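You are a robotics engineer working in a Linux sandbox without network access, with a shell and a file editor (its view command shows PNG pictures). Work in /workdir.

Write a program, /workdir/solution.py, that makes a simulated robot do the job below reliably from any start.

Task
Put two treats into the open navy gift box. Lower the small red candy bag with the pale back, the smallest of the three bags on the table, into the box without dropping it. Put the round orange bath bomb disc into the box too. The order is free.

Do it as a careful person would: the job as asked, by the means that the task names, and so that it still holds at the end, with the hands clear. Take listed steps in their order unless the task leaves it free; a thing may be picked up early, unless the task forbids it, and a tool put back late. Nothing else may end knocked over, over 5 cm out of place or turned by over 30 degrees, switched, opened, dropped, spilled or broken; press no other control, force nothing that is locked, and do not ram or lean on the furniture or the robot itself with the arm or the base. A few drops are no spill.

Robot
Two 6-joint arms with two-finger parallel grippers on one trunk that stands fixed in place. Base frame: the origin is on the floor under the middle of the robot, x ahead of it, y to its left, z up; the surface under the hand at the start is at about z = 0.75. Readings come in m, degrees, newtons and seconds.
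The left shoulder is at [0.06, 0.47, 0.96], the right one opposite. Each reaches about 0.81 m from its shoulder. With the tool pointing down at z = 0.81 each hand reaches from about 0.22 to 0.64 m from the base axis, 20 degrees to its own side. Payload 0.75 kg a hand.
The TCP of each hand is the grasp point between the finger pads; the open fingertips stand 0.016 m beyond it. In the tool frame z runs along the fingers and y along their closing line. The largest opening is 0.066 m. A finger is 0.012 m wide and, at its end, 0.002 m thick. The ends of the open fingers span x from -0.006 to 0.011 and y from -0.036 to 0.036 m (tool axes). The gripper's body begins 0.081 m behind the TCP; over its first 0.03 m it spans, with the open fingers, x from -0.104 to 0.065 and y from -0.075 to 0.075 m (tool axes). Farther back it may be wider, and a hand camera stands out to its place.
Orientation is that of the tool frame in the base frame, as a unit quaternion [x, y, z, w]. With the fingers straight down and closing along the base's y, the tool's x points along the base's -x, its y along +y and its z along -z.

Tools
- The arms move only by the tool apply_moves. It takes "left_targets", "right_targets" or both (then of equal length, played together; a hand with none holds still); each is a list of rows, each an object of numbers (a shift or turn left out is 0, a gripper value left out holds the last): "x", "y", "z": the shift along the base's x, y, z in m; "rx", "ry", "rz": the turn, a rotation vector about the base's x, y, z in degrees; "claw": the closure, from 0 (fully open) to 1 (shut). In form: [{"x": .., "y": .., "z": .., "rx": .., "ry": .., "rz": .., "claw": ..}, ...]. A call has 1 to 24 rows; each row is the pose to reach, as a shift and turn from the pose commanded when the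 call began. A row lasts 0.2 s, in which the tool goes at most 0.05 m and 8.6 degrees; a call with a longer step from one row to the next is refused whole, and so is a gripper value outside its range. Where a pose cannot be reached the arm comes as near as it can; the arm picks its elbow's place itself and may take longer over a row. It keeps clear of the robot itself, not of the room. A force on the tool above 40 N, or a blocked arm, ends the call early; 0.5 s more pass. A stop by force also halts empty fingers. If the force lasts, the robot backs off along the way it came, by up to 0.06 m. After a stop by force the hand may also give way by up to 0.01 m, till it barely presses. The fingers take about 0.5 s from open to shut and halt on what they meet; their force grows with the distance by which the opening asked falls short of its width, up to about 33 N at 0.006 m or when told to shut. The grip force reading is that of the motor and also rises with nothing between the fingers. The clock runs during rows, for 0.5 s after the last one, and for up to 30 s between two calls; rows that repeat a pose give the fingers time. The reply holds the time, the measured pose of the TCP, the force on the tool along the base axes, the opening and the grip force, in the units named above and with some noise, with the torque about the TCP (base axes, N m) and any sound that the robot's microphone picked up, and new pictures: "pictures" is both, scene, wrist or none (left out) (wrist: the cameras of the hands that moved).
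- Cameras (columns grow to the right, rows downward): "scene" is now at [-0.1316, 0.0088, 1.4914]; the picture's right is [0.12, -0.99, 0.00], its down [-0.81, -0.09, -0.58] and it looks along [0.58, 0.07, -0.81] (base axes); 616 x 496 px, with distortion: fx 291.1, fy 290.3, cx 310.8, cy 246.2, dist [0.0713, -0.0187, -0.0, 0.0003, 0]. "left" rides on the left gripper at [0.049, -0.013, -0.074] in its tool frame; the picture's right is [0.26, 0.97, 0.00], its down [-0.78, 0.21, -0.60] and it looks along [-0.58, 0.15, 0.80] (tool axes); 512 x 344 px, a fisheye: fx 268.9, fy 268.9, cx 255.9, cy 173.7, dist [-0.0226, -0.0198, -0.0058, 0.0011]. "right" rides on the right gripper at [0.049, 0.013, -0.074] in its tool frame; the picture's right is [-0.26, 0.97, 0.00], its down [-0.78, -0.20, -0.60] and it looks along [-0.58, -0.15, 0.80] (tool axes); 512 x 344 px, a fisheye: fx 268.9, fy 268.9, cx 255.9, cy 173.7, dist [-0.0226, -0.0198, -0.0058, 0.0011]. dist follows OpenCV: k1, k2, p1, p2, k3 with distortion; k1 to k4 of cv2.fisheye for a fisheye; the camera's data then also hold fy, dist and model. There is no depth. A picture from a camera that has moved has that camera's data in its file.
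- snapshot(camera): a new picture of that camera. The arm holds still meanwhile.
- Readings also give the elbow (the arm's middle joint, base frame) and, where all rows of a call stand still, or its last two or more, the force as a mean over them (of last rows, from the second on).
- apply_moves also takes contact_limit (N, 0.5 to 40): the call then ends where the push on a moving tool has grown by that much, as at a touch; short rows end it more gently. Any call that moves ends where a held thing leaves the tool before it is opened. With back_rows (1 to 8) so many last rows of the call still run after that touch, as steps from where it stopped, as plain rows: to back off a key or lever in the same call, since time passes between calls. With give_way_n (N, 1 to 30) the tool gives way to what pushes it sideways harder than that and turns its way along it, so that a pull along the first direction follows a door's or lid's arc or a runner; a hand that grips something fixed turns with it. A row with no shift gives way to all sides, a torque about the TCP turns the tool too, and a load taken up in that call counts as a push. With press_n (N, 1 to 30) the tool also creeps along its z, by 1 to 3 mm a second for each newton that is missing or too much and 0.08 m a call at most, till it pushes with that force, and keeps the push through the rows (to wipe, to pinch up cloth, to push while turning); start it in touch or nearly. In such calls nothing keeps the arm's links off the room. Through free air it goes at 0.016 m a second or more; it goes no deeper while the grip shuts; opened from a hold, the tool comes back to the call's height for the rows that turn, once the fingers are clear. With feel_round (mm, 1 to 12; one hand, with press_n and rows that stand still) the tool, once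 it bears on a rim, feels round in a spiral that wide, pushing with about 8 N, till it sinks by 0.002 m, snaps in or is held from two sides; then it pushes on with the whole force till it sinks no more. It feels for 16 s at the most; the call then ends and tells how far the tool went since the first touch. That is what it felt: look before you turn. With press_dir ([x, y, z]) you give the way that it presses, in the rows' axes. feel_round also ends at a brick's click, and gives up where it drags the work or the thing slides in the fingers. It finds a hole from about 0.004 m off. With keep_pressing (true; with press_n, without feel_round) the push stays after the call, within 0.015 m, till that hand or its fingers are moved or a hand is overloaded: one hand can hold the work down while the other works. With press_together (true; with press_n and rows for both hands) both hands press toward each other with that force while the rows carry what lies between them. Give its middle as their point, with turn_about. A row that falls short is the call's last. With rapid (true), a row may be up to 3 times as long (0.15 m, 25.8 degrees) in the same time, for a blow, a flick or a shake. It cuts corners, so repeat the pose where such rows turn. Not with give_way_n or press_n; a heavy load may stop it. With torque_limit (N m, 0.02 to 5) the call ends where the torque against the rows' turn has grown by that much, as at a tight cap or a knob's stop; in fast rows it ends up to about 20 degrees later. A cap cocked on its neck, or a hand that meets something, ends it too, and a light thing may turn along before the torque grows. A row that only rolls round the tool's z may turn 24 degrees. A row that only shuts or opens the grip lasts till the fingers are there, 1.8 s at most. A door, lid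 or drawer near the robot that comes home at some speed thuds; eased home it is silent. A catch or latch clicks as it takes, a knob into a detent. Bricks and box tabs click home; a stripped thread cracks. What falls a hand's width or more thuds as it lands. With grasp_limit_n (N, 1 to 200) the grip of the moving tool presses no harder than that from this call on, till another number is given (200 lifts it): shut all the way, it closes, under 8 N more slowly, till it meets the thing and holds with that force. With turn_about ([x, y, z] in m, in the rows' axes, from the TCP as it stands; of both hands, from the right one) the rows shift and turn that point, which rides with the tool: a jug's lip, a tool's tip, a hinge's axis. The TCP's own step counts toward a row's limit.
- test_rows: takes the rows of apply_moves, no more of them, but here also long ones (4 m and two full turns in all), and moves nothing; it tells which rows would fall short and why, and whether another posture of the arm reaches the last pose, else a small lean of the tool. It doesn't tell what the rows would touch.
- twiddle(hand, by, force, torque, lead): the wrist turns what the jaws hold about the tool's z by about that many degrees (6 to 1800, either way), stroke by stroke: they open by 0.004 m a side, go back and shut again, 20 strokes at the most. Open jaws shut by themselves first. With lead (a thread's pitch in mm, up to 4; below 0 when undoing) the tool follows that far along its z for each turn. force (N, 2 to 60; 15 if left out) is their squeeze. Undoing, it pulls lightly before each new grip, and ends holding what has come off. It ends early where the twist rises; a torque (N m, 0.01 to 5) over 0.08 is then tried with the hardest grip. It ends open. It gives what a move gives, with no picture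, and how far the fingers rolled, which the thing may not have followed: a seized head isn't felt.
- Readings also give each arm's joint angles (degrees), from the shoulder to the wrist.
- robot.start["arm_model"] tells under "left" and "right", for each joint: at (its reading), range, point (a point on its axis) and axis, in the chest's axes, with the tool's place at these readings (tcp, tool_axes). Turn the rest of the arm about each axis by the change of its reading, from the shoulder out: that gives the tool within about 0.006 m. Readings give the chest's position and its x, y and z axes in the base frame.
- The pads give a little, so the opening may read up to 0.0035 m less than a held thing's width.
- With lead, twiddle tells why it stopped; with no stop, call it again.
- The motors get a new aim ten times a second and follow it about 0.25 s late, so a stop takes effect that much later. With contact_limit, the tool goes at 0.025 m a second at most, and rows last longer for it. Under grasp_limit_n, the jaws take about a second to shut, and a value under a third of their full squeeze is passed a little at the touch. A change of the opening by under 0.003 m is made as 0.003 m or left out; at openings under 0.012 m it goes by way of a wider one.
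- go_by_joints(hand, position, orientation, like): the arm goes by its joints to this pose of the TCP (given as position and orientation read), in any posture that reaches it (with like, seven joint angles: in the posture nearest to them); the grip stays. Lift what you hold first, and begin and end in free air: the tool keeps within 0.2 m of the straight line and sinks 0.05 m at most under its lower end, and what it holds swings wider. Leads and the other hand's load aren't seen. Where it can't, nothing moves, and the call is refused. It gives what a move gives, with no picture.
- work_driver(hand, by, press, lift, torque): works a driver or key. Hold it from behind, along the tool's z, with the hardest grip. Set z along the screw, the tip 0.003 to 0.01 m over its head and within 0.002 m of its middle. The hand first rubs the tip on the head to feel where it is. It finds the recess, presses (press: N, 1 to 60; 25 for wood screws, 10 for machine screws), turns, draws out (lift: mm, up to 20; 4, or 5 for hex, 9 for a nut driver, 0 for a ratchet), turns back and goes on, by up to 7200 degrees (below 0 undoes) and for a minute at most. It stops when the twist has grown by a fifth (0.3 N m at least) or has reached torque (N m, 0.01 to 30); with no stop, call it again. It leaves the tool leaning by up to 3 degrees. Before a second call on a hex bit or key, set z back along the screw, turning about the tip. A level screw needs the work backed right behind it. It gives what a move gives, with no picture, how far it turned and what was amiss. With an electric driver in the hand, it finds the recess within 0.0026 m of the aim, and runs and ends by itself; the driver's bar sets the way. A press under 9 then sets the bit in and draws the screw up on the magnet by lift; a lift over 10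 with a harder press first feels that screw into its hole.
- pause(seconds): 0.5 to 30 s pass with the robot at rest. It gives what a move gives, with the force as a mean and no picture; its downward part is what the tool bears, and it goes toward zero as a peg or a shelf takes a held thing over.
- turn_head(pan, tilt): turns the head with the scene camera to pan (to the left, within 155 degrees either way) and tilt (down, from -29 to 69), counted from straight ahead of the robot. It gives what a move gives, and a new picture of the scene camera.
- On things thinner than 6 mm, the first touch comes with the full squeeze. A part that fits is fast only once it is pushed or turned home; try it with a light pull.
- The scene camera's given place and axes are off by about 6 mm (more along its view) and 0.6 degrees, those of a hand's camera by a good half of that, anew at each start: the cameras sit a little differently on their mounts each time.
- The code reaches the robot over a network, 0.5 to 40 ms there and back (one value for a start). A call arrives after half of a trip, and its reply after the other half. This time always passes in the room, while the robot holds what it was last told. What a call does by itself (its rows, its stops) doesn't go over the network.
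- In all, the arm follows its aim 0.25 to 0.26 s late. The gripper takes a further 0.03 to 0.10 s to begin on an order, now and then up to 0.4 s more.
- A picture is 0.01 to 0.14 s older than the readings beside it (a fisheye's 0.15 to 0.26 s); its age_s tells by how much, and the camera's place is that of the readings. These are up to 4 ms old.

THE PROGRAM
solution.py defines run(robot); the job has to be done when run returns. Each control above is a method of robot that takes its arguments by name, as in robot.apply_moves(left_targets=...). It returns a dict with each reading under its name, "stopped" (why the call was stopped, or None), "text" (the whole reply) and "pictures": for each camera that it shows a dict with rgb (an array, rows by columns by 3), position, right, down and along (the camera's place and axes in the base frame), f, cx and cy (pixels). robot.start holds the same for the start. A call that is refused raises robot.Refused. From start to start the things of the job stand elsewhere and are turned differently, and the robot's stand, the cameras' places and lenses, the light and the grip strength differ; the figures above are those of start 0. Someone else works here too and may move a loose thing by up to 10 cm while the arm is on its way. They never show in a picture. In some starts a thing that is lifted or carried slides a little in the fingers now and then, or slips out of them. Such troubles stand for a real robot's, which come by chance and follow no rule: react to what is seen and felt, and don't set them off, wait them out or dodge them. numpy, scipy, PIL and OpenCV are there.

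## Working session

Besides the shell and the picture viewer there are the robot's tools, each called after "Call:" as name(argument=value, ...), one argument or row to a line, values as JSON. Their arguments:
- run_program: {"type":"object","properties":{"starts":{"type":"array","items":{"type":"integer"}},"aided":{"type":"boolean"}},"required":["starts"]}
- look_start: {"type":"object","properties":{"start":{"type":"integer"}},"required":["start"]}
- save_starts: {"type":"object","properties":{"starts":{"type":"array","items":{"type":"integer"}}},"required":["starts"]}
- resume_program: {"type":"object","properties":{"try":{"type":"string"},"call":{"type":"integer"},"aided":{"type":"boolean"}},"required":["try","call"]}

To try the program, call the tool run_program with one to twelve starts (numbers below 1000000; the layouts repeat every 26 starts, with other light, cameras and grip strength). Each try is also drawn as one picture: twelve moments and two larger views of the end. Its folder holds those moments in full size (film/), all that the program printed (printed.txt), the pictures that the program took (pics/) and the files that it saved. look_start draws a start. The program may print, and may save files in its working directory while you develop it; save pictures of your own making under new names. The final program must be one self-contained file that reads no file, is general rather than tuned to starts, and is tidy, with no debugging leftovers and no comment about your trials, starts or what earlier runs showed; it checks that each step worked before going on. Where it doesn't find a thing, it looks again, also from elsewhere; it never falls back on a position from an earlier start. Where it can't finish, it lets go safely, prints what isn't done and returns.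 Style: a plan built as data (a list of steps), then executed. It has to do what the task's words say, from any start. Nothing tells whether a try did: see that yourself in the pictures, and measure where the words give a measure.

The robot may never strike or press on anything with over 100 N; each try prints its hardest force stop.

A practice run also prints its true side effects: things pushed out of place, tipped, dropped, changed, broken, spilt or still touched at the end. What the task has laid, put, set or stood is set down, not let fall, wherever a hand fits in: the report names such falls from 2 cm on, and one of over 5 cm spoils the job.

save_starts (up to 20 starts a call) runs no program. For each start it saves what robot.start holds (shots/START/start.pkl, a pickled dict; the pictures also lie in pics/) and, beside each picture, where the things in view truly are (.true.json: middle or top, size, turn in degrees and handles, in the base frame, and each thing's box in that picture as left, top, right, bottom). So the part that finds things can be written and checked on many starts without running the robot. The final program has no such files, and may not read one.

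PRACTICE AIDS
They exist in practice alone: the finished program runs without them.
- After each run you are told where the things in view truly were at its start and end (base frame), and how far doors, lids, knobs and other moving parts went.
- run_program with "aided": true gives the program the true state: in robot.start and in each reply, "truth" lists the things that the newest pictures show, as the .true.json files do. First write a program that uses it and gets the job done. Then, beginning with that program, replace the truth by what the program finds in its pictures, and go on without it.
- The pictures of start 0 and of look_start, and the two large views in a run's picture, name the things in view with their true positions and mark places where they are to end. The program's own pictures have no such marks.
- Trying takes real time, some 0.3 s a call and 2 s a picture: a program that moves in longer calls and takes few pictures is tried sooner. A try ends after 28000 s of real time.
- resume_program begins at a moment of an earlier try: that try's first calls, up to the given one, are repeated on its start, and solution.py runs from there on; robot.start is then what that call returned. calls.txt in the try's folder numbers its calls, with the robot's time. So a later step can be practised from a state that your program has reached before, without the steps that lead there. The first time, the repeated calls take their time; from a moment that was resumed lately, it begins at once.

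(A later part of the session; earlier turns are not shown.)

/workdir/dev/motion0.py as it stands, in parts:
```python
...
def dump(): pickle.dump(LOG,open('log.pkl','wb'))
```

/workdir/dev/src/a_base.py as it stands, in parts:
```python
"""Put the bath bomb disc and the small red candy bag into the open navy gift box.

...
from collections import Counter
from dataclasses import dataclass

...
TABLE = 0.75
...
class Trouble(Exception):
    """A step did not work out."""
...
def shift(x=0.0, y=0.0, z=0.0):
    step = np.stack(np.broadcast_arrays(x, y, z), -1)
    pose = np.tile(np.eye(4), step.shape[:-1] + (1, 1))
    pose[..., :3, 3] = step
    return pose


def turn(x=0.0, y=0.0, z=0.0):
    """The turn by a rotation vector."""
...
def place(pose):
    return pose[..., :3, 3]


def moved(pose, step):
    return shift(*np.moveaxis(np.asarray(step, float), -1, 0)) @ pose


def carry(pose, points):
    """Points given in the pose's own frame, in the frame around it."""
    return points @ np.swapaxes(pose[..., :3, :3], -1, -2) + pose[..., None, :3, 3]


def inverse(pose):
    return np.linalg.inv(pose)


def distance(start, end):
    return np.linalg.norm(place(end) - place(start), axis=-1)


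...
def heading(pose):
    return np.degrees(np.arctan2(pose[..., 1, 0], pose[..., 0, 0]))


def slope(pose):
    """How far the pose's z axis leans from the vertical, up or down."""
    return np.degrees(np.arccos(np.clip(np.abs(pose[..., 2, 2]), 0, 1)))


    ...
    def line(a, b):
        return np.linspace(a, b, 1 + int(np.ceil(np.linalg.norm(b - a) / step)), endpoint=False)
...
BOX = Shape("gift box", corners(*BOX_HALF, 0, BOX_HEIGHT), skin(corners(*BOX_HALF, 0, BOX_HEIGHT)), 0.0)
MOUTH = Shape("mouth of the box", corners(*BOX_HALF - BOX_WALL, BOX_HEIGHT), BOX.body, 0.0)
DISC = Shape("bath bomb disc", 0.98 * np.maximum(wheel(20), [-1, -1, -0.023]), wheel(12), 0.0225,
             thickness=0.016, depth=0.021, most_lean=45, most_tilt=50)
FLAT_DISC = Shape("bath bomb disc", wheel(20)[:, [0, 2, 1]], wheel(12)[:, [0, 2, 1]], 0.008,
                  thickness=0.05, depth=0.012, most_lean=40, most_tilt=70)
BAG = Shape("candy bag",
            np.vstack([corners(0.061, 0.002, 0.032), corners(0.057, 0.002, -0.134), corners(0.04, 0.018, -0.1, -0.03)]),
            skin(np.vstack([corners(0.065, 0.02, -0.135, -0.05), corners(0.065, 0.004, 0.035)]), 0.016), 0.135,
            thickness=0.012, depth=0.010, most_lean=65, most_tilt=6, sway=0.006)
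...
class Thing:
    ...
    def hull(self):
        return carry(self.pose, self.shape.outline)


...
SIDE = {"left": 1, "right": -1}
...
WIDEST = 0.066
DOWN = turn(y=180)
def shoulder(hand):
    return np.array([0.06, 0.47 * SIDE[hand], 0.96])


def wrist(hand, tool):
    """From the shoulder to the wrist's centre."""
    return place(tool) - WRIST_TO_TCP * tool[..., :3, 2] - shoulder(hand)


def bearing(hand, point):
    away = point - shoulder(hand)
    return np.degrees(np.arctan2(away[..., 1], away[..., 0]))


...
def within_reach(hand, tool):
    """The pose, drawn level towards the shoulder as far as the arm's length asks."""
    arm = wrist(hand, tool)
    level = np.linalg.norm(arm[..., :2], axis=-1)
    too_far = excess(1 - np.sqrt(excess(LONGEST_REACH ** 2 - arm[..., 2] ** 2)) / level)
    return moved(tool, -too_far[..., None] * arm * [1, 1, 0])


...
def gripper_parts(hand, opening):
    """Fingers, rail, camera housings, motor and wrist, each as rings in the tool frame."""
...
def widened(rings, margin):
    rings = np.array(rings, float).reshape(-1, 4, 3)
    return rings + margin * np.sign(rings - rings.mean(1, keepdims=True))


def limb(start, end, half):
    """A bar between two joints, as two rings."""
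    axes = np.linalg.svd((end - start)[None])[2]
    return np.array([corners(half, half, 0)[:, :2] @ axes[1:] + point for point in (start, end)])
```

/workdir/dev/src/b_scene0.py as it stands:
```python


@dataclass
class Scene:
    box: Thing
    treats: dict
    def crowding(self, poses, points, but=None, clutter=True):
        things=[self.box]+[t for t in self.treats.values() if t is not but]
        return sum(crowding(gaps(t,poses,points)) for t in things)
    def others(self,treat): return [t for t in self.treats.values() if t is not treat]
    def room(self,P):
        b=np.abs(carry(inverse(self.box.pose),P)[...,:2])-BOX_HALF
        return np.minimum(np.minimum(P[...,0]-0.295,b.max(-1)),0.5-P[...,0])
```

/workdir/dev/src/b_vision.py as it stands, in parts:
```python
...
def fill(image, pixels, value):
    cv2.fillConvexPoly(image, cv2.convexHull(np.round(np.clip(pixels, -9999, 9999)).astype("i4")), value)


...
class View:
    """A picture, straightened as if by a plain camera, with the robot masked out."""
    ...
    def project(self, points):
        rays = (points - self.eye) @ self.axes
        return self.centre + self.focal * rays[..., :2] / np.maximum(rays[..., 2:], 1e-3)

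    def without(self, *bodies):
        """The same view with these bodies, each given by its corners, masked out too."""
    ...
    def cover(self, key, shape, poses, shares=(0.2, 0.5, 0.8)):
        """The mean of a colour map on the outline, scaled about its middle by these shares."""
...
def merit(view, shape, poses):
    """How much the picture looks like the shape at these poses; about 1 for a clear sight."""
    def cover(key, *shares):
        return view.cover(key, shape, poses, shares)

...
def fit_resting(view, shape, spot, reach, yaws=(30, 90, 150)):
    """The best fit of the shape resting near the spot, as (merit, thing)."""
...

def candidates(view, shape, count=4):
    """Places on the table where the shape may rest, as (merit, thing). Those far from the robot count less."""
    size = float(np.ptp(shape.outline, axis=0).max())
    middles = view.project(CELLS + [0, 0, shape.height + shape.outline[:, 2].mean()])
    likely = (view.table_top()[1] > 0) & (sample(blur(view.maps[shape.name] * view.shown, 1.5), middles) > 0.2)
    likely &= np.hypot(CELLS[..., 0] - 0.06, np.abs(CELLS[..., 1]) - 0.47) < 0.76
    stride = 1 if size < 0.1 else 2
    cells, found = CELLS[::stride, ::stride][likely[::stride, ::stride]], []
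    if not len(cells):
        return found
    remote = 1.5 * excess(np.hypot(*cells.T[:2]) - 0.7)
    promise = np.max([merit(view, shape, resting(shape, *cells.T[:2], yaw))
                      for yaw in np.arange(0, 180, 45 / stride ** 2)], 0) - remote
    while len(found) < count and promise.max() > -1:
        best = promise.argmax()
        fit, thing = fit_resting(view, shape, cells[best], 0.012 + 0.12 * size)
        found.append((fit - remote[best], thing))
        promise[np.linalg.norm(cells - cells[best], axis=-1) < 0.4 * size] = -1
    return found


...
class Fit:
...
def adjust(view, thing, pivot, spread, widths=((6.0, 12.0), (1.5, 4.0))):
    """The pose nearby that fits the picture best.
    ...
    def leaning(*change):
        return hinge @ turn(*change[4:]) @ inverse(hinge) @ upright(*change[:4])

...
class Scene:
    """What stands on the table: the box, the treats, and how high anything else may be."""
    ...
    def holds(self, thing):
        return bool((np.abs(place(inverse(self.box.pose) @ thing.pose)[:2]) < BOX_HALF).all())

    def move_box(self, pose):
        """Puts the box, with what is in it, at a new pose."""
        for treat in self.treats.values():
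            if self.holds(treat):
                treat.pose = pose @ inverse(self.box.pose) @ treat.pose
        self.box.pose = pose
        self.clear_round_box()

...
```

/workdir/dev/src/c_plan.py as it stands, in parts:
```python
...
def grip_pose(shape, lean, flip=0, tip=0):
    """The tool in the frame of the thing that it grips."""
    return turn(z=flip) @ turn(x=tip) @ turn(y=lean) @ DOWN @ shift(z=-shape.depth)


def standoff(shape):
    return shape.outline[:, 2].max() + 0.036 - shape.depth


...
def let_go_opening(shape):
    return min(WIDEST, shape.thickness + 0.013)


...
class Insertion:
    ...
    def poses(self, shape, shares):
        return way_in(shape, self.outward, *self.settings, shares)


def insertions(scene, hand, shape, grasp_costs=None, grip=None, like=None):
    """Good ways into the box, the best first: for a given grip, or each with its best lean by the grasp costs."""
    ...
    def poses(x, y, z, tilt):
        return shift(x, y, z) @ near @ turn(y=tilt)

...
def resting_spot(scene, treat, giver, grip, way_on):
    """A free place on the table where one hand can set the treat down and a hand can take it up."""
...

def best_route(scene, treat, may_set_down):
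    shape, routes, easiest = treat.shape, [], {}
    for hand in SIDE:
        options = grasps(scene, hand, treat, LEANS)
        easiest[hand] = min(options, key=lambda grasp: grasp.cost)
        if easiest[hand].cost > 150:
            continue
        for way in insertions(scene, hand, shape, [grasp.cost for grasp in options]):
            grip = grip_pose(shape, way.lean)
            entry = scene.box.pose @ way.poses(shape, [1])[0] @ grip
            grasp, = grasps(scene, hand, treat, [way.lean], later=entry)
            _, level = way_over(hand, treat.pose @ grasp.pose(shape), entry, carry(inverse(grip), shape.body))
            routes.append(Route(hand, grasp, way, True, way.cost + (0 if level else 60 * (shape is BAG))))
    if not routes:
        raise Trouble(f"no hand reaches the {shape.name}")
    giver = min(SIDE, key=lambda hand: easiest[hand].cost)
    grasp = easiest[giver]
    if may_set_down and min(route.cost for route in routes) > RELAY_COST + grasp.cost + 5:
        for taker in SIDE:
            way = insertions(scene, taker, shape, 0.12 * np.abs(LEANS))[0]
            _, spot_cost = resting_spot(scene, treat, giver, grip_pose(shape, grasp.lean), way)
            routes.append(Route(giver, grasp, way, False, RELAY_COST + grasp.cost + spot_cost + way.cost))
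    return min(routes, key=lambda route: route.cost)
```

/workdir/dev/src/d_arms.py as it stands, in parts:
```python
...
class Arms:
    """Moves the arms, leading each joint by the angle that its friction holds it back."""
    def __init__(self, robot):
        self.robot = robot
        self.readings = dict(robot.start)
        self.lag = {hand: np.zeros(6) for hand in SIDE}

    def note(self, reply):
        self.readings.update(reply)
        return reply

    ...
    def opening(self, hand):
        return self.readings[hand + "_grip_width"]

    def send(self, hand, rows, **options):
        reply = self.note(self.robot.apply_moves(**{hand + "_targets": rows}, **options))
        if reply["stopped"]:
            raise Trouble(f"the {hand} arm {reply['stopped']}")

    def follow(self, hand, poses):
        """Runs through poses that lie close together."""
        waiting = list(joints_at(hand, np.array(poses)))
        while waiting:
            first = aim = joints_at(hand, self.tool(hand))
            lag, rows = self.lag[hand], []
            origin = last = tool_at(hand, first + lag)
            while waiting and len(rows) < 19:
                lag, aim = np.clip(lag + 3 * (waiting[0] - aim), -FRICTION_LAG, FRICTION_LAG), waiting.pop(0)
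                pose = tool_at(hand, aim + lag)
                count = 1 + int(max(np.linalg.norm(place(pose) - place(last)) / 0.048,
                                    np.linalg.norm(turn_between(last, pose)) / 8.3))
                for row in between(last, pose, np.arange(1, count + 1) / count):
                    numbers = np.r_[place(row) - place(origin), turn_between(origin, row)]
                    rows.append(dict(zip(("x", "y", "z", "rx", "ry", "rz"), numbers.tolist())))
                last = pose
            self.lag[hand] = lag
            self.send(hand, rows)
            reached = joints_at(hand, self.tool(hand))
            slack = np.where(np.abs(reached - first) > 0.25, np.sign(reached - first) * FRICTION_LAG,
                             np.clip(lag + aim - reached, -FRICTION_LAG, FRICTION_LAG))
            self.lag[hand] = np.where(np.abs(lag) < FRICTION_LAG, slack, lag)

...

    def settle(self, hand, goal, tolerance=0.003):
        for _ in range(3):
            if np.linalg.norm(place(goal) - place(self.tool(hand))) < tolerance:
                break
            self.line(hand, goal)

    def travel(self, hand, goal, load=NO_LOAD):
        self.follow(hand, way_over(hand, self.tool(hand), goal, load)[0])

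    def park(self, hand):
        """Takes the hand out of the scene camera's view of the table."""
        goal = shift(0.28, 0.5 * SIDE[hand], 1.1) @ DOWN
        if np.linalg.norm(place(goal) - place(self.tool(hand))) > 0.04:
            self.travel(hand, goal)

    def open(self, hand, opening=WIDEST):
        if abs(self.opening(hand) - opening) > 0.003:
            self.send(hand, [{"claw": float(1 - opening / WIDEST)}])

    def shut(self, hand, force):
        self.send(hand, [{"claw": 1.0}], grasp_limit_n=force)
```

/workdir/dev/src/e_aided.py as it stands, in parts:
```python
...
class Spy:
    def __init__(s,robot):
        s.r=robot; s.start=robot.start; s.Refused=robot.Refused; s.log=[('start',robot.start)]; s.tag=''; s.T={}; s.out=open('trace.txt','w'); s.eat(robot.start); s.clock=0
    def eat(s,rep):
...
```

View /workdir/dev/g0.png

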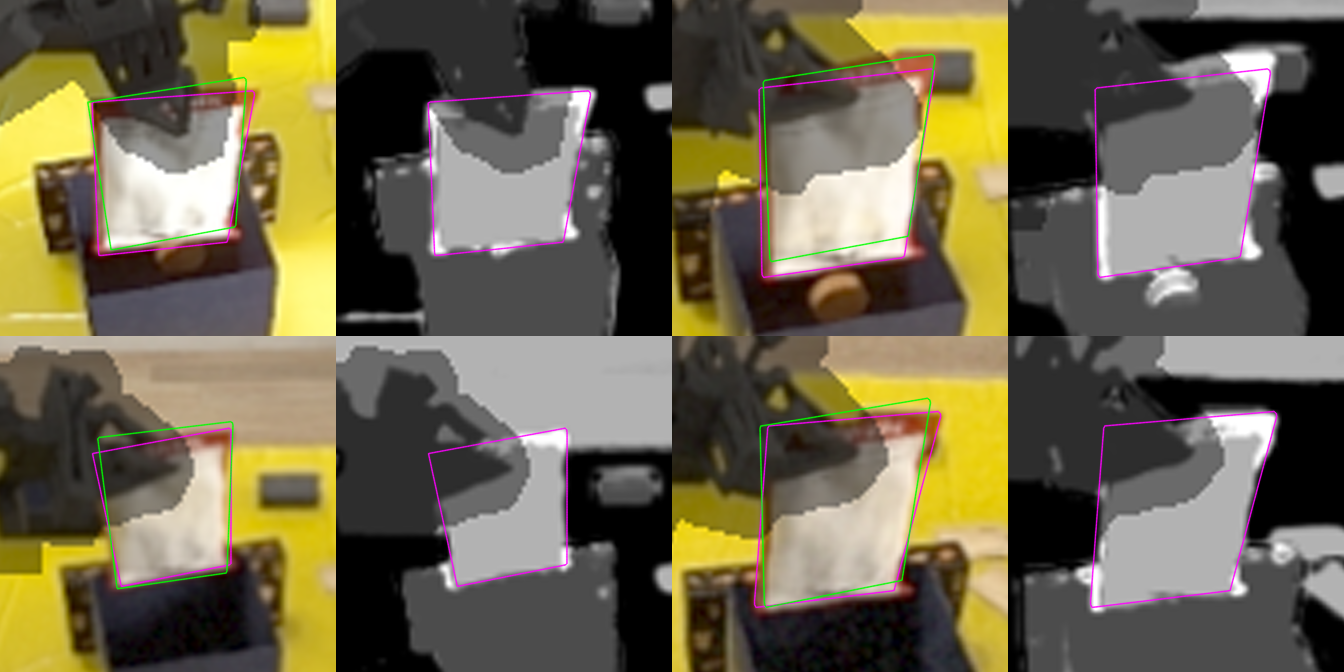

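```bash
cd /workdir/dev; sed -i 's/corners(0.057, 0.002, -0.134)/corners(0.058, 0.002, -0.137)/' src/a_base.py
python3 - <<'EOF'
s=open('src/d_arms.py').read()
s=s.replace('''        self.lag = {hand: np.zeros(6) for hand in SIDE}
''','''        self.lag = {hand: np.zeros(6) for hand in SIDE}
        self.trail = {hand: [] for hand in SIDE}
''')
a=s.index('    def settle'); b=s.index('    def travel')
s=s[:a]+'''    def advance(self, hand, goal):
        """A short move into a narrow place, which retreat can take back."""
        self.trail[hand].append(self.tool(hand))
        self.line(hand, goal, 0.012)

    def retreat(self, hand):
        while self.trail[hand]:
            self.line(hand, self.trail[hand].pop(), 0.012)

'''+s[b:]
s=s.replace("np.linalg.norm(place(goal) - place(self.tool(hand))) > 0.04","distance(self.tool(hand), goal) > 0.04")
s=s.replace("np.linalg.norm(place(pose) - place(last))","distance(last, pose)")
s=s.replace('''    def send(self''','''    def lift_force(self, hand):
        return self.readings[hand + "_contact_force"][2]

    def send(self''')
s=s.replace("raise Trouble(f\"the {hand} arm {reply['stopped']}\")","raise Trouble(f\"the {hand} arm stopped: {reply['stopped']}\")")
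s+='''

class Eyes:
    """Takes pictures and masks the robot out of them."""
    HEAD_POSES = [(0, 40), (-25, 30), (25, 50)]

    def __init__(self, robot, arms):
        self.robot, self.arms = robot, arms

    def gripper(self, hand, margin):
        return [carry(self.arms.tool(hand), widened(part, margin)) for part in gripper_parts(hand, self.arms.opening(hand))]

    def arm(self, hand):
        elbow = np.array(self.arms.readings[hand + "_elbow"])
        return self.gripper(hand, 0.008) + [limb(shoulder(hand), elbow, 0.05),
                                            limb(elbow, shoulder(hand) + wrist(hand, self.arms.tool(hand)), 0.05)]

    def scene(self, head=None):
        if head is None:
            reply = self.robot.snapshot(camera="scene")
        else:
            reply = self.arms.note(self.robot.turn_head(pan=head[0], tilt=head[1]))
        return View(reply["pictures"]["scene"], self.arm("left") + self.arm("right"))

    def hand(self, hand):
        return View(self.robot.snapshot(camera=hand)["pictures"][hand], self.gripper(hand, 0.0005)[:3], self.arms.tool(hand))

    def elsewhere(self):
        """Further views of the table: with the head turned, then from each hand."""
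        views = [self.scene(head) for head in self.HEAD_POSES[1:]]
        self.scene(self.HEAD_POSES[0])
        yield from views
        for hand, side in SIDE.items():
            views = []
            for x, y, yaw in ((0.34, 0.3, 0), (0.4, 0.2, -45), (0.34, 0.05, -20)):
                self.arms.travel(hand, shift(x, y * side, 1.1) @ turn(z=yaw * side) @ DOWN)
                views.append(self.hand(hand))
            self.arms.park(hand)
            yield from views
'''
open('src/d_arms.py','w').write(s)
EOF
cat > src/e_job.py <<'EOF'


# ---------------------------------------------------------------- the job

SHAPES = {DISC.name: (DISC, FLAT_DISC), BAG.name: (BAG,)}
GRIP_FORCE = {DISC.name: 20, BAG.name: 28}
SURE_MERIT, LEAST_MERIT = 0.68, 0.5
MOST_SETBACKS = 6
OBSTACLE_FORCE = 15


@dataclass
class Load:
    """A treat in a hand; the grip is the tool in the treat's frame."""
    hand: str
    treat: Thing
    grip: np.ndarray
    way: Insertion
    failed_entries: int = 0

    def points(self):
        return carry(inverse(self.grip), self.treat.shape.body)


class Job:
    def __init__(self, robot):
        self.robot, self.arms = robot, Arms(robot)
        self.eyes = Eyes(robot, self.arms)
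        self.scene = self.load = self.current = None
        self.box_seen = None            # the box's pose as the scene camera last saw it
        self.delivered = {}             # treats known to be in the box, with their poses in its frame
        self.lost = set()               # treats that left the hand for an unknown place
        self.doubted = []               # things that a closer look did not bear out
        self.setbacks, self.set_downs = Counter(), Counter()

    # ------------------------------------------------------------ planning

    def next_plan(self):
        """The steps that bring the next treat on, each an action and its arguments. Empty when nothing is left to try."""
        if self.load:
            given_up = self.load.failed_entries > 1 or self.setbacks[self.current] >= MOST_SETBACKS
            return self.set_down_steps() if given_up else self.put_in_steps()
        self.survey()
        for name in SHAPES:
            if name in self.delivered or name not in self.scene.treats or self.setbacks[name] >= MOST_SETBACKS:
                continue
            self.current, treat = name, self.scene.treats[name]
            route = best_route(self.scene, treat, may_set_down=self.set_downs[name] == 0)
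            take = [(self.approach, route.hand, treat, route.grasp),
                    (self.grip, route.hand, treat, route.grasp, route.way),
                    (self.lift,)]
            return take + (self.put_in_steps() if route.direct else self.set_down_steps())
        return []

    def put_in_steps(self):
        return [(self.line_up,), (self.lower_into_box,), (self.let_go,), (self.check_delivery,)]

    def set_down_steps(self):
        return [(self.lower_onto_table,), (self.let_go,)]

    # ------------------------------------------------------------ looking

    def find(self, shapes, view, known=()):
        """The thing on the table that looks most like one of the shapes, from more views if this one is not clear."""
        best_merit, best = LEAST_MERIT, None
        for source in chain([view], self.eyes.elsewhere()):
            source = source.without(*(thing.hull() for thing in known))
            for fit, thing in (pair for shape in shapes for pair in candidates(source, shape)):
                fit -= 0.25 * sum(old.shape is thing.shape and distance(old.pose, thing.pose) < 0.025 for old in self.doubted)
                if fit > best_merit:
                    best_merit, best = fit, thing
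            if best_merit > SURE_MERIT:
                break
        return best

    def survey(self):
        """With the hands out of the way, finds the box and each treat, on the table or in the box."""
        for hand in SIDE:
            self.arms.park(hand)
        view = self.eyes.scene(Eyes.HEAD_POSES[0])
        box = self.find([BOX], view) if self.box_seen is None else Thing(BOX, self.refind_box(view))
        if box is None:
            raise Trouble("the gift box is not to be seen")
        self.box_seen = box.pose
        treats = {name: Thing(thing.shape, box.pose @ thing.pose) for name, thing in self.delivered.items()}
        self.scene = Scene(view, box, treats)
        for name in reversed(SHAPES):
            if name in self.lost:
                self.look_into_box(name, view)
            if name not in self.delivered and self.setbacks[name] < MOST_SETBACKS:
                treat = self.find(SHAPES[name], view, [box, *treats.values()])
                if treat is None:
                    self.setbacks[name] += MOST_SETBACKS // 2
                else:
                    treats[name] = treat
        self.scene = Scene(view, box, treats)

    def refind_box(self, view):
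        """The box's pose in a scene picture, near to where it was."""
        if self.load and self.load.treat.shape is BAG:
            view = view.without(carry(self.arms.tool(self.load.hand) @ inverse(self.load.grip), 1.15 * BAG.outline))
        spot, yaw = place(self.box_seen), [heading(self.box_seen)]
        fit, box = max((fit_resting(view, BOX, spot, reach, yaw) for reach in (0.015, 0.13)), key=lambda pair: pair[0])
        return box.pose if fit > merit(view, BOX, self.box_seen[None])[0] + 0.08 else self.box_seen

    def box_has_moved(self, view):
        pose = self.refind_box(view)
        if distance(self.box_seen, pose) < 0.006 and abs(heading(inverse(self.box_seen) @ pose)) < 4:
            return False
        self.box_seen = pose
        self.scene.move_box(pose)
        return True

    def disc_in_box(self, view):
        """The disc, if this hand's picture shows it on the box's floor."""
        box = self.scene.box
        view = copy.copy(view)
        mouth = np.zeros_like(view.shown)
        fill(mouth, view.project(carry(box.pose, MOUTH.outline)), 1)
        view.shown, view.edges = view.shown * mouth, {}
        fits = [fit_resting(view, shape, place(box.pose), 0.07) for shape in SHAPES[DISC.name]]
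        fit, disc = max(fits, key=lambda pair: pair[0])
        return disc if fit > LEAST_MERIT else None

    def bag_in_box(self, view):
        """Whether the scene picture shows the bag standing out of the box's mouth."""
        return view.cover("solid", MOUTH, self.box_seen[None], (0.15, 0.35, 0.55, 0.75))[0] > 0.2

    def note_delivery(self, treat):
        name = treat.shape.name
        self.scene.treats[name] = treat
        self.delivered[name] = Thing(treat.shape, inverse(self.scene.box.pose) @ treat.pose)
        self.lost.discard(name)

    def look_into_box(self, name, view):
        """Finds out whether a lost treat is in the box."""
        box = self.scene.box
        if name == BAG.name:
            treat = Thing(BAG, box.pose @ shift(z=BAG.height)) if self.bag_in_box(view) else None
        else:
            hand = "left" if place(box.pose)[1] > 0 else "right"
            above = shift(*place(box.pose)[:2], 1.02) @ turn(z=bearing(hand, place(box.pose))) @ turn(y=-10) @ DOWN
            self.arms.travel(hand, within_reach(hand, above))
            treat = self.disc_in_box(self.eyes.hand(hand))
            self.arms.park(hand)
        if treat is not None:
            self.note_delivery(treat)

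    # ------------------------------------------------------------ taking

    def approach(self, hand, treat, grasp):
        """Hovers before the treat until two looks of the hand's camera agree on where it is."""
        shape, surveyed = treat.shape, Thing(treat.shape, treat.pose)
        ready = grasp.pose(shape) @ shift(z=-standoff(shape))
        self.arms.open(hand, grasp.opening)
        self.arms.travel(hand, within_reach(hand, treat.pose @ ready @ shift(z=-0.045)))
        spread = [0.014, 0.014, 0.005, 5 if shape is BAG else 10, 2.5, 2.5]
        for look in range(5):
            view = self.eyes.hand(hand)
            fit = adjust(view, treat, place(view.tool), spread)
            if fit.contrast < 0.22 or view.cover("warm", shape, fit.leaning[None])[0] < 0.12:
                self.doubted.append(surveyed)
                raise Trouble(f"the {shape.name} is not where it was seen")
            change, treat.pose = distance(treat.pose, fit.pose), fit.pose
            if look and change < (0.008 if shape is BAG else 0.004):
                return
            self.arms.line(hand, treat.pose @ ready)
            spread[:2] = 0.009, 0.009
        raise Trouble(f"the {shape.name} does not keep still")

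    def grip(self, hand, treat, grasp, way):
        shape = treat.shape
        for back in (0.02, 0.008, 0):
            self.arms.advance(hand, treat.pose @ grasp.pose(shape) @ shift(z=-back))
        self.arms.shut(hand, GRIP_FORCE[shape.name])
        if not -0.008 < self.arms.opening(hand) - shape.thickness < 0.009:
            raise Trouble(f"the fingers missed the {shape.name}")
        tool = self.arms.tool(hand)
        held = tool @ inverse(grip_pose(shape, grasp.lean))
        x, _, z = carry(inverse(held), np.array([[*place(treat.pose)[:2], TABLE + shape.height]]))[0]
        self.load = Load(hand, treat, inverse(held @ shift(x, 0, z)) @ tool, way)
        self.arms.trail[hand].clear()
        self.lost.discard(shape.name)

    def lift(self):
        hand = self.load.hand
        self.arms.line(hand, shift(z=0.02) @ self.arms.tool(hand) @ shift(z=-0.015), 0.01)
        self.check_hold()

    def holding(self):
        return self.arms.opening(self.load.hand) > 0.3 * self.load.treat.shape.thickness

    def check_hold(self):
        if not self.holding():
            raise Trouble(f"the {self.current} slipped out of the fingers")

    def carry_to(self, goal):
        self.arms.travel(self.load.hand, goal, self.load.points())
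        self.check_hold()

    # ------------------------------------------------------------ placing

    def held(self):
        return Thing(self.load.treat.shape, self.arms.tool(self.load.hand) @ inverse(self.load.grip))

    def measure_grip(self, view):
        """Corrects the grip by how the held treat shows: the disc in the hand's picture, the bag in the scene's."""
        tool = self.arms.tool(self.load.hand)
        if self.load.treat.shape is BAG:
            walls = carry(self.box_seen, BOX.outline)
            front = np.argsort(walls[:4, 0])[:2]
            fit = adjust(view.without(walls[np.r_[front, front + 4]]), self.held(), place(tool),
                         [0.013, 0.013, 0.006, 4, 3, 10], ((3.0, 6.0), (0.8, 2.0)))
        else:
            fit = adjust(view, self.held(), place(tool), [0.005, 0.0015, 0.005, 1, 1, 0.1])
        if fit.contrast > 0.12:
            self.load.grip = inverse(fit.leaning) @ tool

    def measure_box(self, view, spread):
        """Corrects the box's place by the hand's picture, so that it agrees with the hand's own readings."""
        fit = adjust(view.without(self.held().hull()), self.scene.box, place(view.tool), [spread, spread, 0.003, 2, 2.5, 2.5])
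        if fit.contrast > 0.1:
            self.scene.move_box(moved(fit.pose, [0, 0, TABLE - place(fit.pose)[2]]))

    def on_way(self, share):
        """The tool's pose on the way into the box: 1 is above the rim, 0 where the treat is let go."""
        return self.scene.box.pose @ self.load.way.poses(self.load.treat.shape, [share])[0] @ self.load.grip

    def renew_way(self):
        load = self.load
        load.way = insertions(self.scene, load.hand, load.treat.shape, grip=load.grip, like=load.way)[0]

    def line_up(self):
        """Brings the treat over the box, and corrects until the pictures show it where the way in begins."""
        load, hand = self.load, self.load.hand
        planned_cost, arrived = load.way.cost, False
        self.renew_way()
        for _ in range(12):
            if not arrived:
                if load.way.cost > planned_cost + 60 and self.set_downs[self.current] < 2:
                    load.failed_entries = 2
                    raise Trouble(f"this grip on the {self.current} no longer suits the box")
                self.carry_to(self.lookout())
            view = self.eyes.scene()
            if self.box_has_moved(view):
                self.renew_way()
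                arrived = False
                continue
            if load.treat.shape is BAG:
                self.measure_grip(view)
            else:
                view = self.eyes.hand(hand)
                self.measure_grip(view)
                self.measure_box(view, 0.004 if arrived else 0.013)
            goal, tool = self.on_way(1), self.arms.tool(hand)
            off = np.linalg.norm(carry(goal, load.points()) - carry(tool, load.points()), axis=-1).max()
            if arrived and off < 0.012:
                return
            self.renew_way()
            self.arms.line(hand, self.on_way(1))
            self.check_hold()
            arrived = True
        raise Trouble(f"the {self.current} cannot be lined up with the box")

    def lookout(self):
        hand, entry = self.load.hand, self.on_way(1)
        if self.load.treat.shape is BAG:
            return within_reach(hand, shift(z=0.03) @ entry)
        return lookout(self.eyes.hand(hand).without(self.held().hull()), hand, self.scene.box, entry, self.load.points())

    def lower_into_box(self):
        load, hand = self.load, self.load.hand
        load.failed_entries += 1
        for share in (0.88, 0.75, 0.55, 0.35, 0.2, 0.1, 0):
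            self.arms.advance(hand, self.on_way(share))
            self.check_hold()
            if self.arms.lift_force(hand) > OBSTACLE_FORCE:
                if share > 0.2:
                    raise Trouble(f"the {self.current} met something on its way into the box")
                return
        self.arms.line(hand, shift(z=-0.004) @ self.on_way(0))

    def lower_onto_table(self):
        load, hand = self.load, self.load.hand
        spot, _ = resting_spot(self.scene, load.treat, hand, load.grip, load.way)
        self.carry_to(shift(z=0.04) @ spot @ load.grip)
        if load.treat.shape is not BAG:
            self.measure_grip(self.eyes.hand(hand))
        self.arms.trail[hand] = [spot @ load.grip @ shift(z=-standoff(load.treat.shape))]
        for height in (0.02, 0.006, -0.004):
            self.arms.line(hand, shift(z=height) @ spot @ load.grip, 0.01)
        self.set_downs[self.current] += 1

    def let_go(self):
        hand, treat = self.load.hand, self.load.treat
        treat.pose, self.load = self.held().pose, None
        if self.scene.holds(treat):
            self.lost.add(self.current)
        self.arms.open(hand, 0.035 if treat.shape is BAG else let_go_opening(treat.shape))
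        if not self.scene.holds(treat):
            self.arms.open(hand)
        self.arms.retreat(hand)
        self.arms.open(hand)
        self.last_hand = hand

    def check_delivery(self):
        """Looks for the disc on the box's floor at once. What is not seen here is sought by the next survey."""
        if self.current == DISC.name:
            disc = self.disc_in_box(self.eyes.hand(self.last_hand))
            if disc is not None:
                self.note_delivery(disc)

    # ------------------------------------------------------------ trouble

    def recover(self):
        """Backs out of narrow places, keeping hold of a treat that is still in the hand."""
        self.setbacks[self.current] += 1
        self.arms.note(self.robot.pause(seconds=1))
        if self.load and not self.holding():
            self.load = None
            self.lost.add(self.current)
        for hand in SIDE:
            empty = self.load is None or self.load.hand != hand
            if empty and self.arms.opening(hand) < WIDEST - 0.003:
                self.arms.open(hand, min(WIDEST, self.arms.opening(hand) + 0.015))
            self.arms.retreat(hand)
            if empty:
                self.arms.open(hand)


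def run(robot):
    job, recovering = Job(robot), False
    for _ in range(30):
        try:
            if recovering:
                job.recover()
            recovering = False
            plan = job.next_plan()
            if not plan:
                break
            for action, *arguments in plan:
                action(*arguments)
        except (Trouble, robot.Refused) as trouble:
            print(f"Setback: {trouble}")
            recovering = True
    for name in SHAPES:
        print(f"The {name} is in the box." if name in job.delivered else f"NOT DONE: the {name} is not in the box.")
EOF
sed -i 's/^from dataclasses import dataclass$/from dataclasses import dataclass\nfrom itertools import chain/' src/a_base.py
cat > src/z_spy.py <<'EOF'


import pickle, traceback, time, functools
_run = run
class Spy:
    def __init__(s,robot):
        s.r=robot; s.start=robot.start; s.Refused=robot.Refused; s.log=[('start',robot.start)]; s.tag=''; s.T={}; s.out=open('trace.txt','w'); s.clock=0; s.eat(robot.start); s.job=None
    def eat(s,rep):
        s.clock=rep.get('clock',s.clock)
        for t in rep.get('truth',[]): s.T[t['name']]=t
    def say(s,*a): print(f'{s.clock:5.1f} #{len(s.log)-1}',*a,file=s.out,flush=True)
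    def __getattr__(s,n):
        def f(**k):
            rep=getattr(s.r,n)(**k); s.log.append((s.tag,rep)); s.eat(rep)
            if rep.get('stopped'): s.say('STOP',rep['text'][:500])
            return rep
        return f
TRUE={DISC.name:'bath bomb disc',BAG.name:'candy bag',BOX.name:'navy gift box'}
def I(v): return ' '.join(str(int(round(x))) for x in np.ravel(v))
def err(shape,pose):
    t=SPY.T.get(TRUE[shape.name])
    if t is None: return f'at {I(1000*place(pose))}'
    c=carry(pose,np.array([[0,0,{BAG.name:-.05,BOX.name:.0655}.get(shape.name,0)]]))[0]
    return f"at {I(1000*c)} err {I(1000*(c-t['centre']))} yaw {I((heading(pose)-t['yaw']+90)%180-90)} tilt {I(slope(pose))}/{t['tilt']}"
def traced(owner,name,after):
    old=getattr(owner,name) if owner else globals()[name]
    def new(*a,**k):
        tag=SPY.tag
        if owner is Job: SPY.tag=name; SPY.job=a[0]
        t=time.process_time()
        try: r=old(*a,**k)
        finally: SPY.tag=tag
        m=after(r,*a,**k)
        if m is not None: SPY.say(name,m)
        return r
    if owner: setattr(owner,name,new)
    else: globals()[name]=new
def state(J,hand):
    r=J.arms.readings; o=f"{hand[0]} {I(1000*place(J.arms.tool(hand)))} F {I(r[hand+'_contact_force'])} w {r[hand+'_grip_width']}"
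    if J.load: o+=' | held '+err(J.load.treat.shape,J.held().pose)+f" foot {SPY.T.get(TRUE[J.current],{}).get('foot_top_z',[0])[0]}"
    return o
traced(None,'candidates',lambda r,v,sh:f'{sh.name[:5]} {sh.height} '+' ; '.join(f'{m:.2f} {I(1000*place(t.pose)[:2])}' for m,t in sorted(r,key=lambda x:-x[0])[:2]))
traced(None,'adjust',lambda r,v,t,*a:f'{t.shape.name[:5]} c {r.contrast:.2f} d {I(1000*(place(r.pose)-place(t.pose)))} '+err(t.shape,r.leaning if a[1][5]!=2.5 else r.pose)+(f" warm {v.cover('warm',t.shape,r.leaning[None])[0]:.2f}" if t.shape is not BOX else ''))
traced(None,'best_route',lambda r,s,t,**k:f'{t.shape.name[:5]} {r.hand} direct {r.direct} cost {r.cost:.0f} lean {r.grasp.lean} tip {r.grasp.tip} open {r.grasp.opening:.3f} g {r.grasp.cost:.0f} way {r.way.hand} {r.way.cost:.0f}')
traced(Job,'survey',lambda r,J:' | '.join(f'{t.shape.name[:5]} '+err(t.shape,t.pose) for t in [J.scene.box,*J.scene.treats.values()]))
traced(Job,'renew_way',lambda r,J:f'cost {J.load.way.cost:.0f} {I(J.load.way.settings[:3])} / {I(1000*J.load.way.settings[3:6])} / {I(J.load.way.settings[6])} {I(1000*J.load.way.settings[7])}')
traced(Job,'box_has_moved',lambda r,J,v:err(BOX,J.box_seen) if r else None)
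traced(Job,'disc_in_box',lambda r,J,v:'none' if r is None else f'{r.shape.height} {merit(v,r.shape,r.pose[None])[0]:.2f} '+err(r.shape,r.pose))
traced(Job,'bag_in_box',lambda r,J,v:f'{r} {v.cover("solid", MOUTH, J.box_seen[None], (0.15, 0.35, 0.55, 0.75))[0]:.2f}')
for n in('approach','grip','lift','line_up','lower_into_box','lower_onto_table'): traced(Job,n,lambda r,J,*a:state(J,a[0] if a else J.load.hand))
traced(Job,'recover',lambda r,J:'load' if J.load else 'empty')
traced(Arms,'advance',lambda r,A,h,g:f"e {I(1000*(place(A.tool(h))-place(g)))} Fz {A.lift_force(h):.0f} w {A.opening(h)}" if SPY.job.load else None)
_init=Trouble.__init__
def _trouble(s,*a): _init(s,*a); SPY.say('TROUBLE',*a)
Trouble.__init__=_trouble
def run(robot):
    global SPY
    SPY=Spy(robot)
    try: _run(SPY)
    except Exception as e: print('EXC',repr(e)); SPY.say(traceback.format_exc())
    finally: pickle.dump(SPY.log,open('log.pkl','wb'))
EOF
cat > build.sh <<'EOF'
#!/bin/bash
cd /workdir/dev/src; cat a_base.py b_vision.py c_plan.py d_arms.py e_job.py > /workdir/solution.py
[ "$1" = spy ] && cat z_spy.py >> /workdir/solution.py
cd /workdir && python3 -c "import solution" && wc -l solution.py
EOF
chmod +x build.sh; mv src/e_aided.py src/b_scene0.py /tmp/; ./build.sh spy; df -h /workdir | tail -1; du -sh /workdir/runs
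```

```text
1328 solution.py
/dev/vda        252G  2.5G   79G   3% /
764M	/workdir/runs
```

Call:
run_program(
  starts=[18,22],
  aided=true,
)

```text
start 18: the program ran to its end; ended at 516 s after 252 calls; force stops 0; side effects: none; picture: runs/014_start18/film.png
truly, at the start (base frame, m): candy bag middle [0.568, 0.294, 0.835], turned 172.0 degrees; navy gift box middle [0.588, 0.034, 0.816], turned 102.0 degrees; bath bomb disc middle [0.411, -0.134, 0.773], turned -78.0 degrees; ink pad lid middle [0.312, -0.41, 0.753], turned to 180.0 degrees (shut 0.0, open 180.0)
truly, at the end (base frame, m): candy bag middle [0.631, 0.038, 0.839], turned 101.0 degrees; navy gift box middle [0.587, 0.034, 0.816], turned 102.0 degrees; boo stamp middle [0.335, -0.51, 0.786], turned 100.0 degrees; pumpkin lamp middle [0.375, -0.65, 0.824], turned 90.0 degrees; ink pad lid middle [0.312, -0.41, 0.753], turned to 180.0 degrees (shut 0.0, open 180.0); treat tub middle [0.375, 0.655, 0.785], turned 90.0 degrees; ink pad middle [0.384, -0.41, 0.757], turned 90.0 degrees; pouch of crispy chocolates middle [0.55, 0.515, 0.845], turned 78.0 degrees; wooden gift tag middle [0.445, -0.515, 0.752], turned 84.0 degrees; candy jar lid middle [0.55, 0.7, 0.862], turned 90.0 degrees; candy corn plush toy middle [0.695, -0.489, 0.843]
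truly, parts that move: ink pad lid turns from 0 (shut) to 180 (open) degrees: 180 at the start, 180 to 180 on the way, 180 at the end; bath bomb box flap turns from 0 (shut) to 150 (open) degrees: 0 at the start, 0 to 0 on the way, 0 at the end; pumpkin lamp button slides from 0 (shut) to 2 (open) mm: -0 at the start, -0 to -0 on the way, -0 at the end
Setback: the bath bomb disc does not keep still
Setback: the bath bomb disc does not keep still
Setback: the bath bomb disc does not keep still
Setback: the candy bag is not where it was seen
Setback: the candy bag is not where it was seen
Setback: the candy bag is not where it was seen
Setback: the candy bag is not where it was seen
The bath bomb disc is in the box.
The candy bag is in the box.

start 22: the program ran to its end; ended at 128 s after 82 calls; force stops 0; side effects: none; picture: runs/014_start22/film.png
truly, at the start (base frame, m): candy bag middle [0.367, 0.278, 0.835], turned -62.0 degrees; navy gift box middle [0.464, 0.063, 0.816], turned 102.0 degrees; bath bomb disc middle [0.375, -0.035, 0.773], turned -99.0 degrees; pouch of crispy chocolates middle [0.55, 0.415, 0.845], turned 78.0 degrees; bath bomb box flap middle [0.577, 0.185, 0.803], turned to 0.0 degrees (shut 0.0, open 150.0); black bath bomb box middle [0.602, 0.061, 0.804], turned 101.0 degrees; treat tub middle [0.375, 0.555, 0.785], turned 90.0 degrees
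truly, at the end (base frame, m): candy bag middle [0.445, 0.126, 0.839], turned -78.0 degrees; navy gift box middle [0.466, 0.127, 0.816], turned 101.0 degrees; bath bomb disc middle [0.508, 0.123, 0.777], turned -125.0 degrees; treat tub middle [0.375, 0.555, 0.785], turned 90.0 degrees; boo stamp middle [0.335, -0.61, 0.786], turned 100.0 degrees; ink pad lid middle [0.312, -0.51, 0.753], turned to 180.0 degrees (shut 0.0, open 180.0); ink pad middle [0.384, -0.51, 0.757], turned 90.0 degrees; candy jar lid middle [0.55, 0.6, 0.862], turned 90.0 degrees; pouch of crispy chocolates middle [0.55, 0.415, 0.845], turned 78.0 degrees; pumpkin lamp middle [0.375, -0.75, 0.824], turned 90.0 degrees; wooden gift tag middle [0.445, -0.615, 0.752], turned 84.0 degrees; candy jar middle [0.55, 0.6, 0.807], turned 90.0 degrees; kitchen scale middle [0.415, 0.725, 0.759], turned 90.0 degrees; candy corn plush toy middle [0.695, -0.59, 0.843]
truly, parts that move: bath bomb box flap turns from 0 (shut) to 150 (open) degrees: 0 at the start, 0 to 0 on the way, 0 at the end; ink pad lid turns from 0 (shut) to 180 (open) degrees: 180 at the start, 180 to 180 on the way, 180 at the end
The bath bomb disc is in the box.
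The candy bag is in the box.
```

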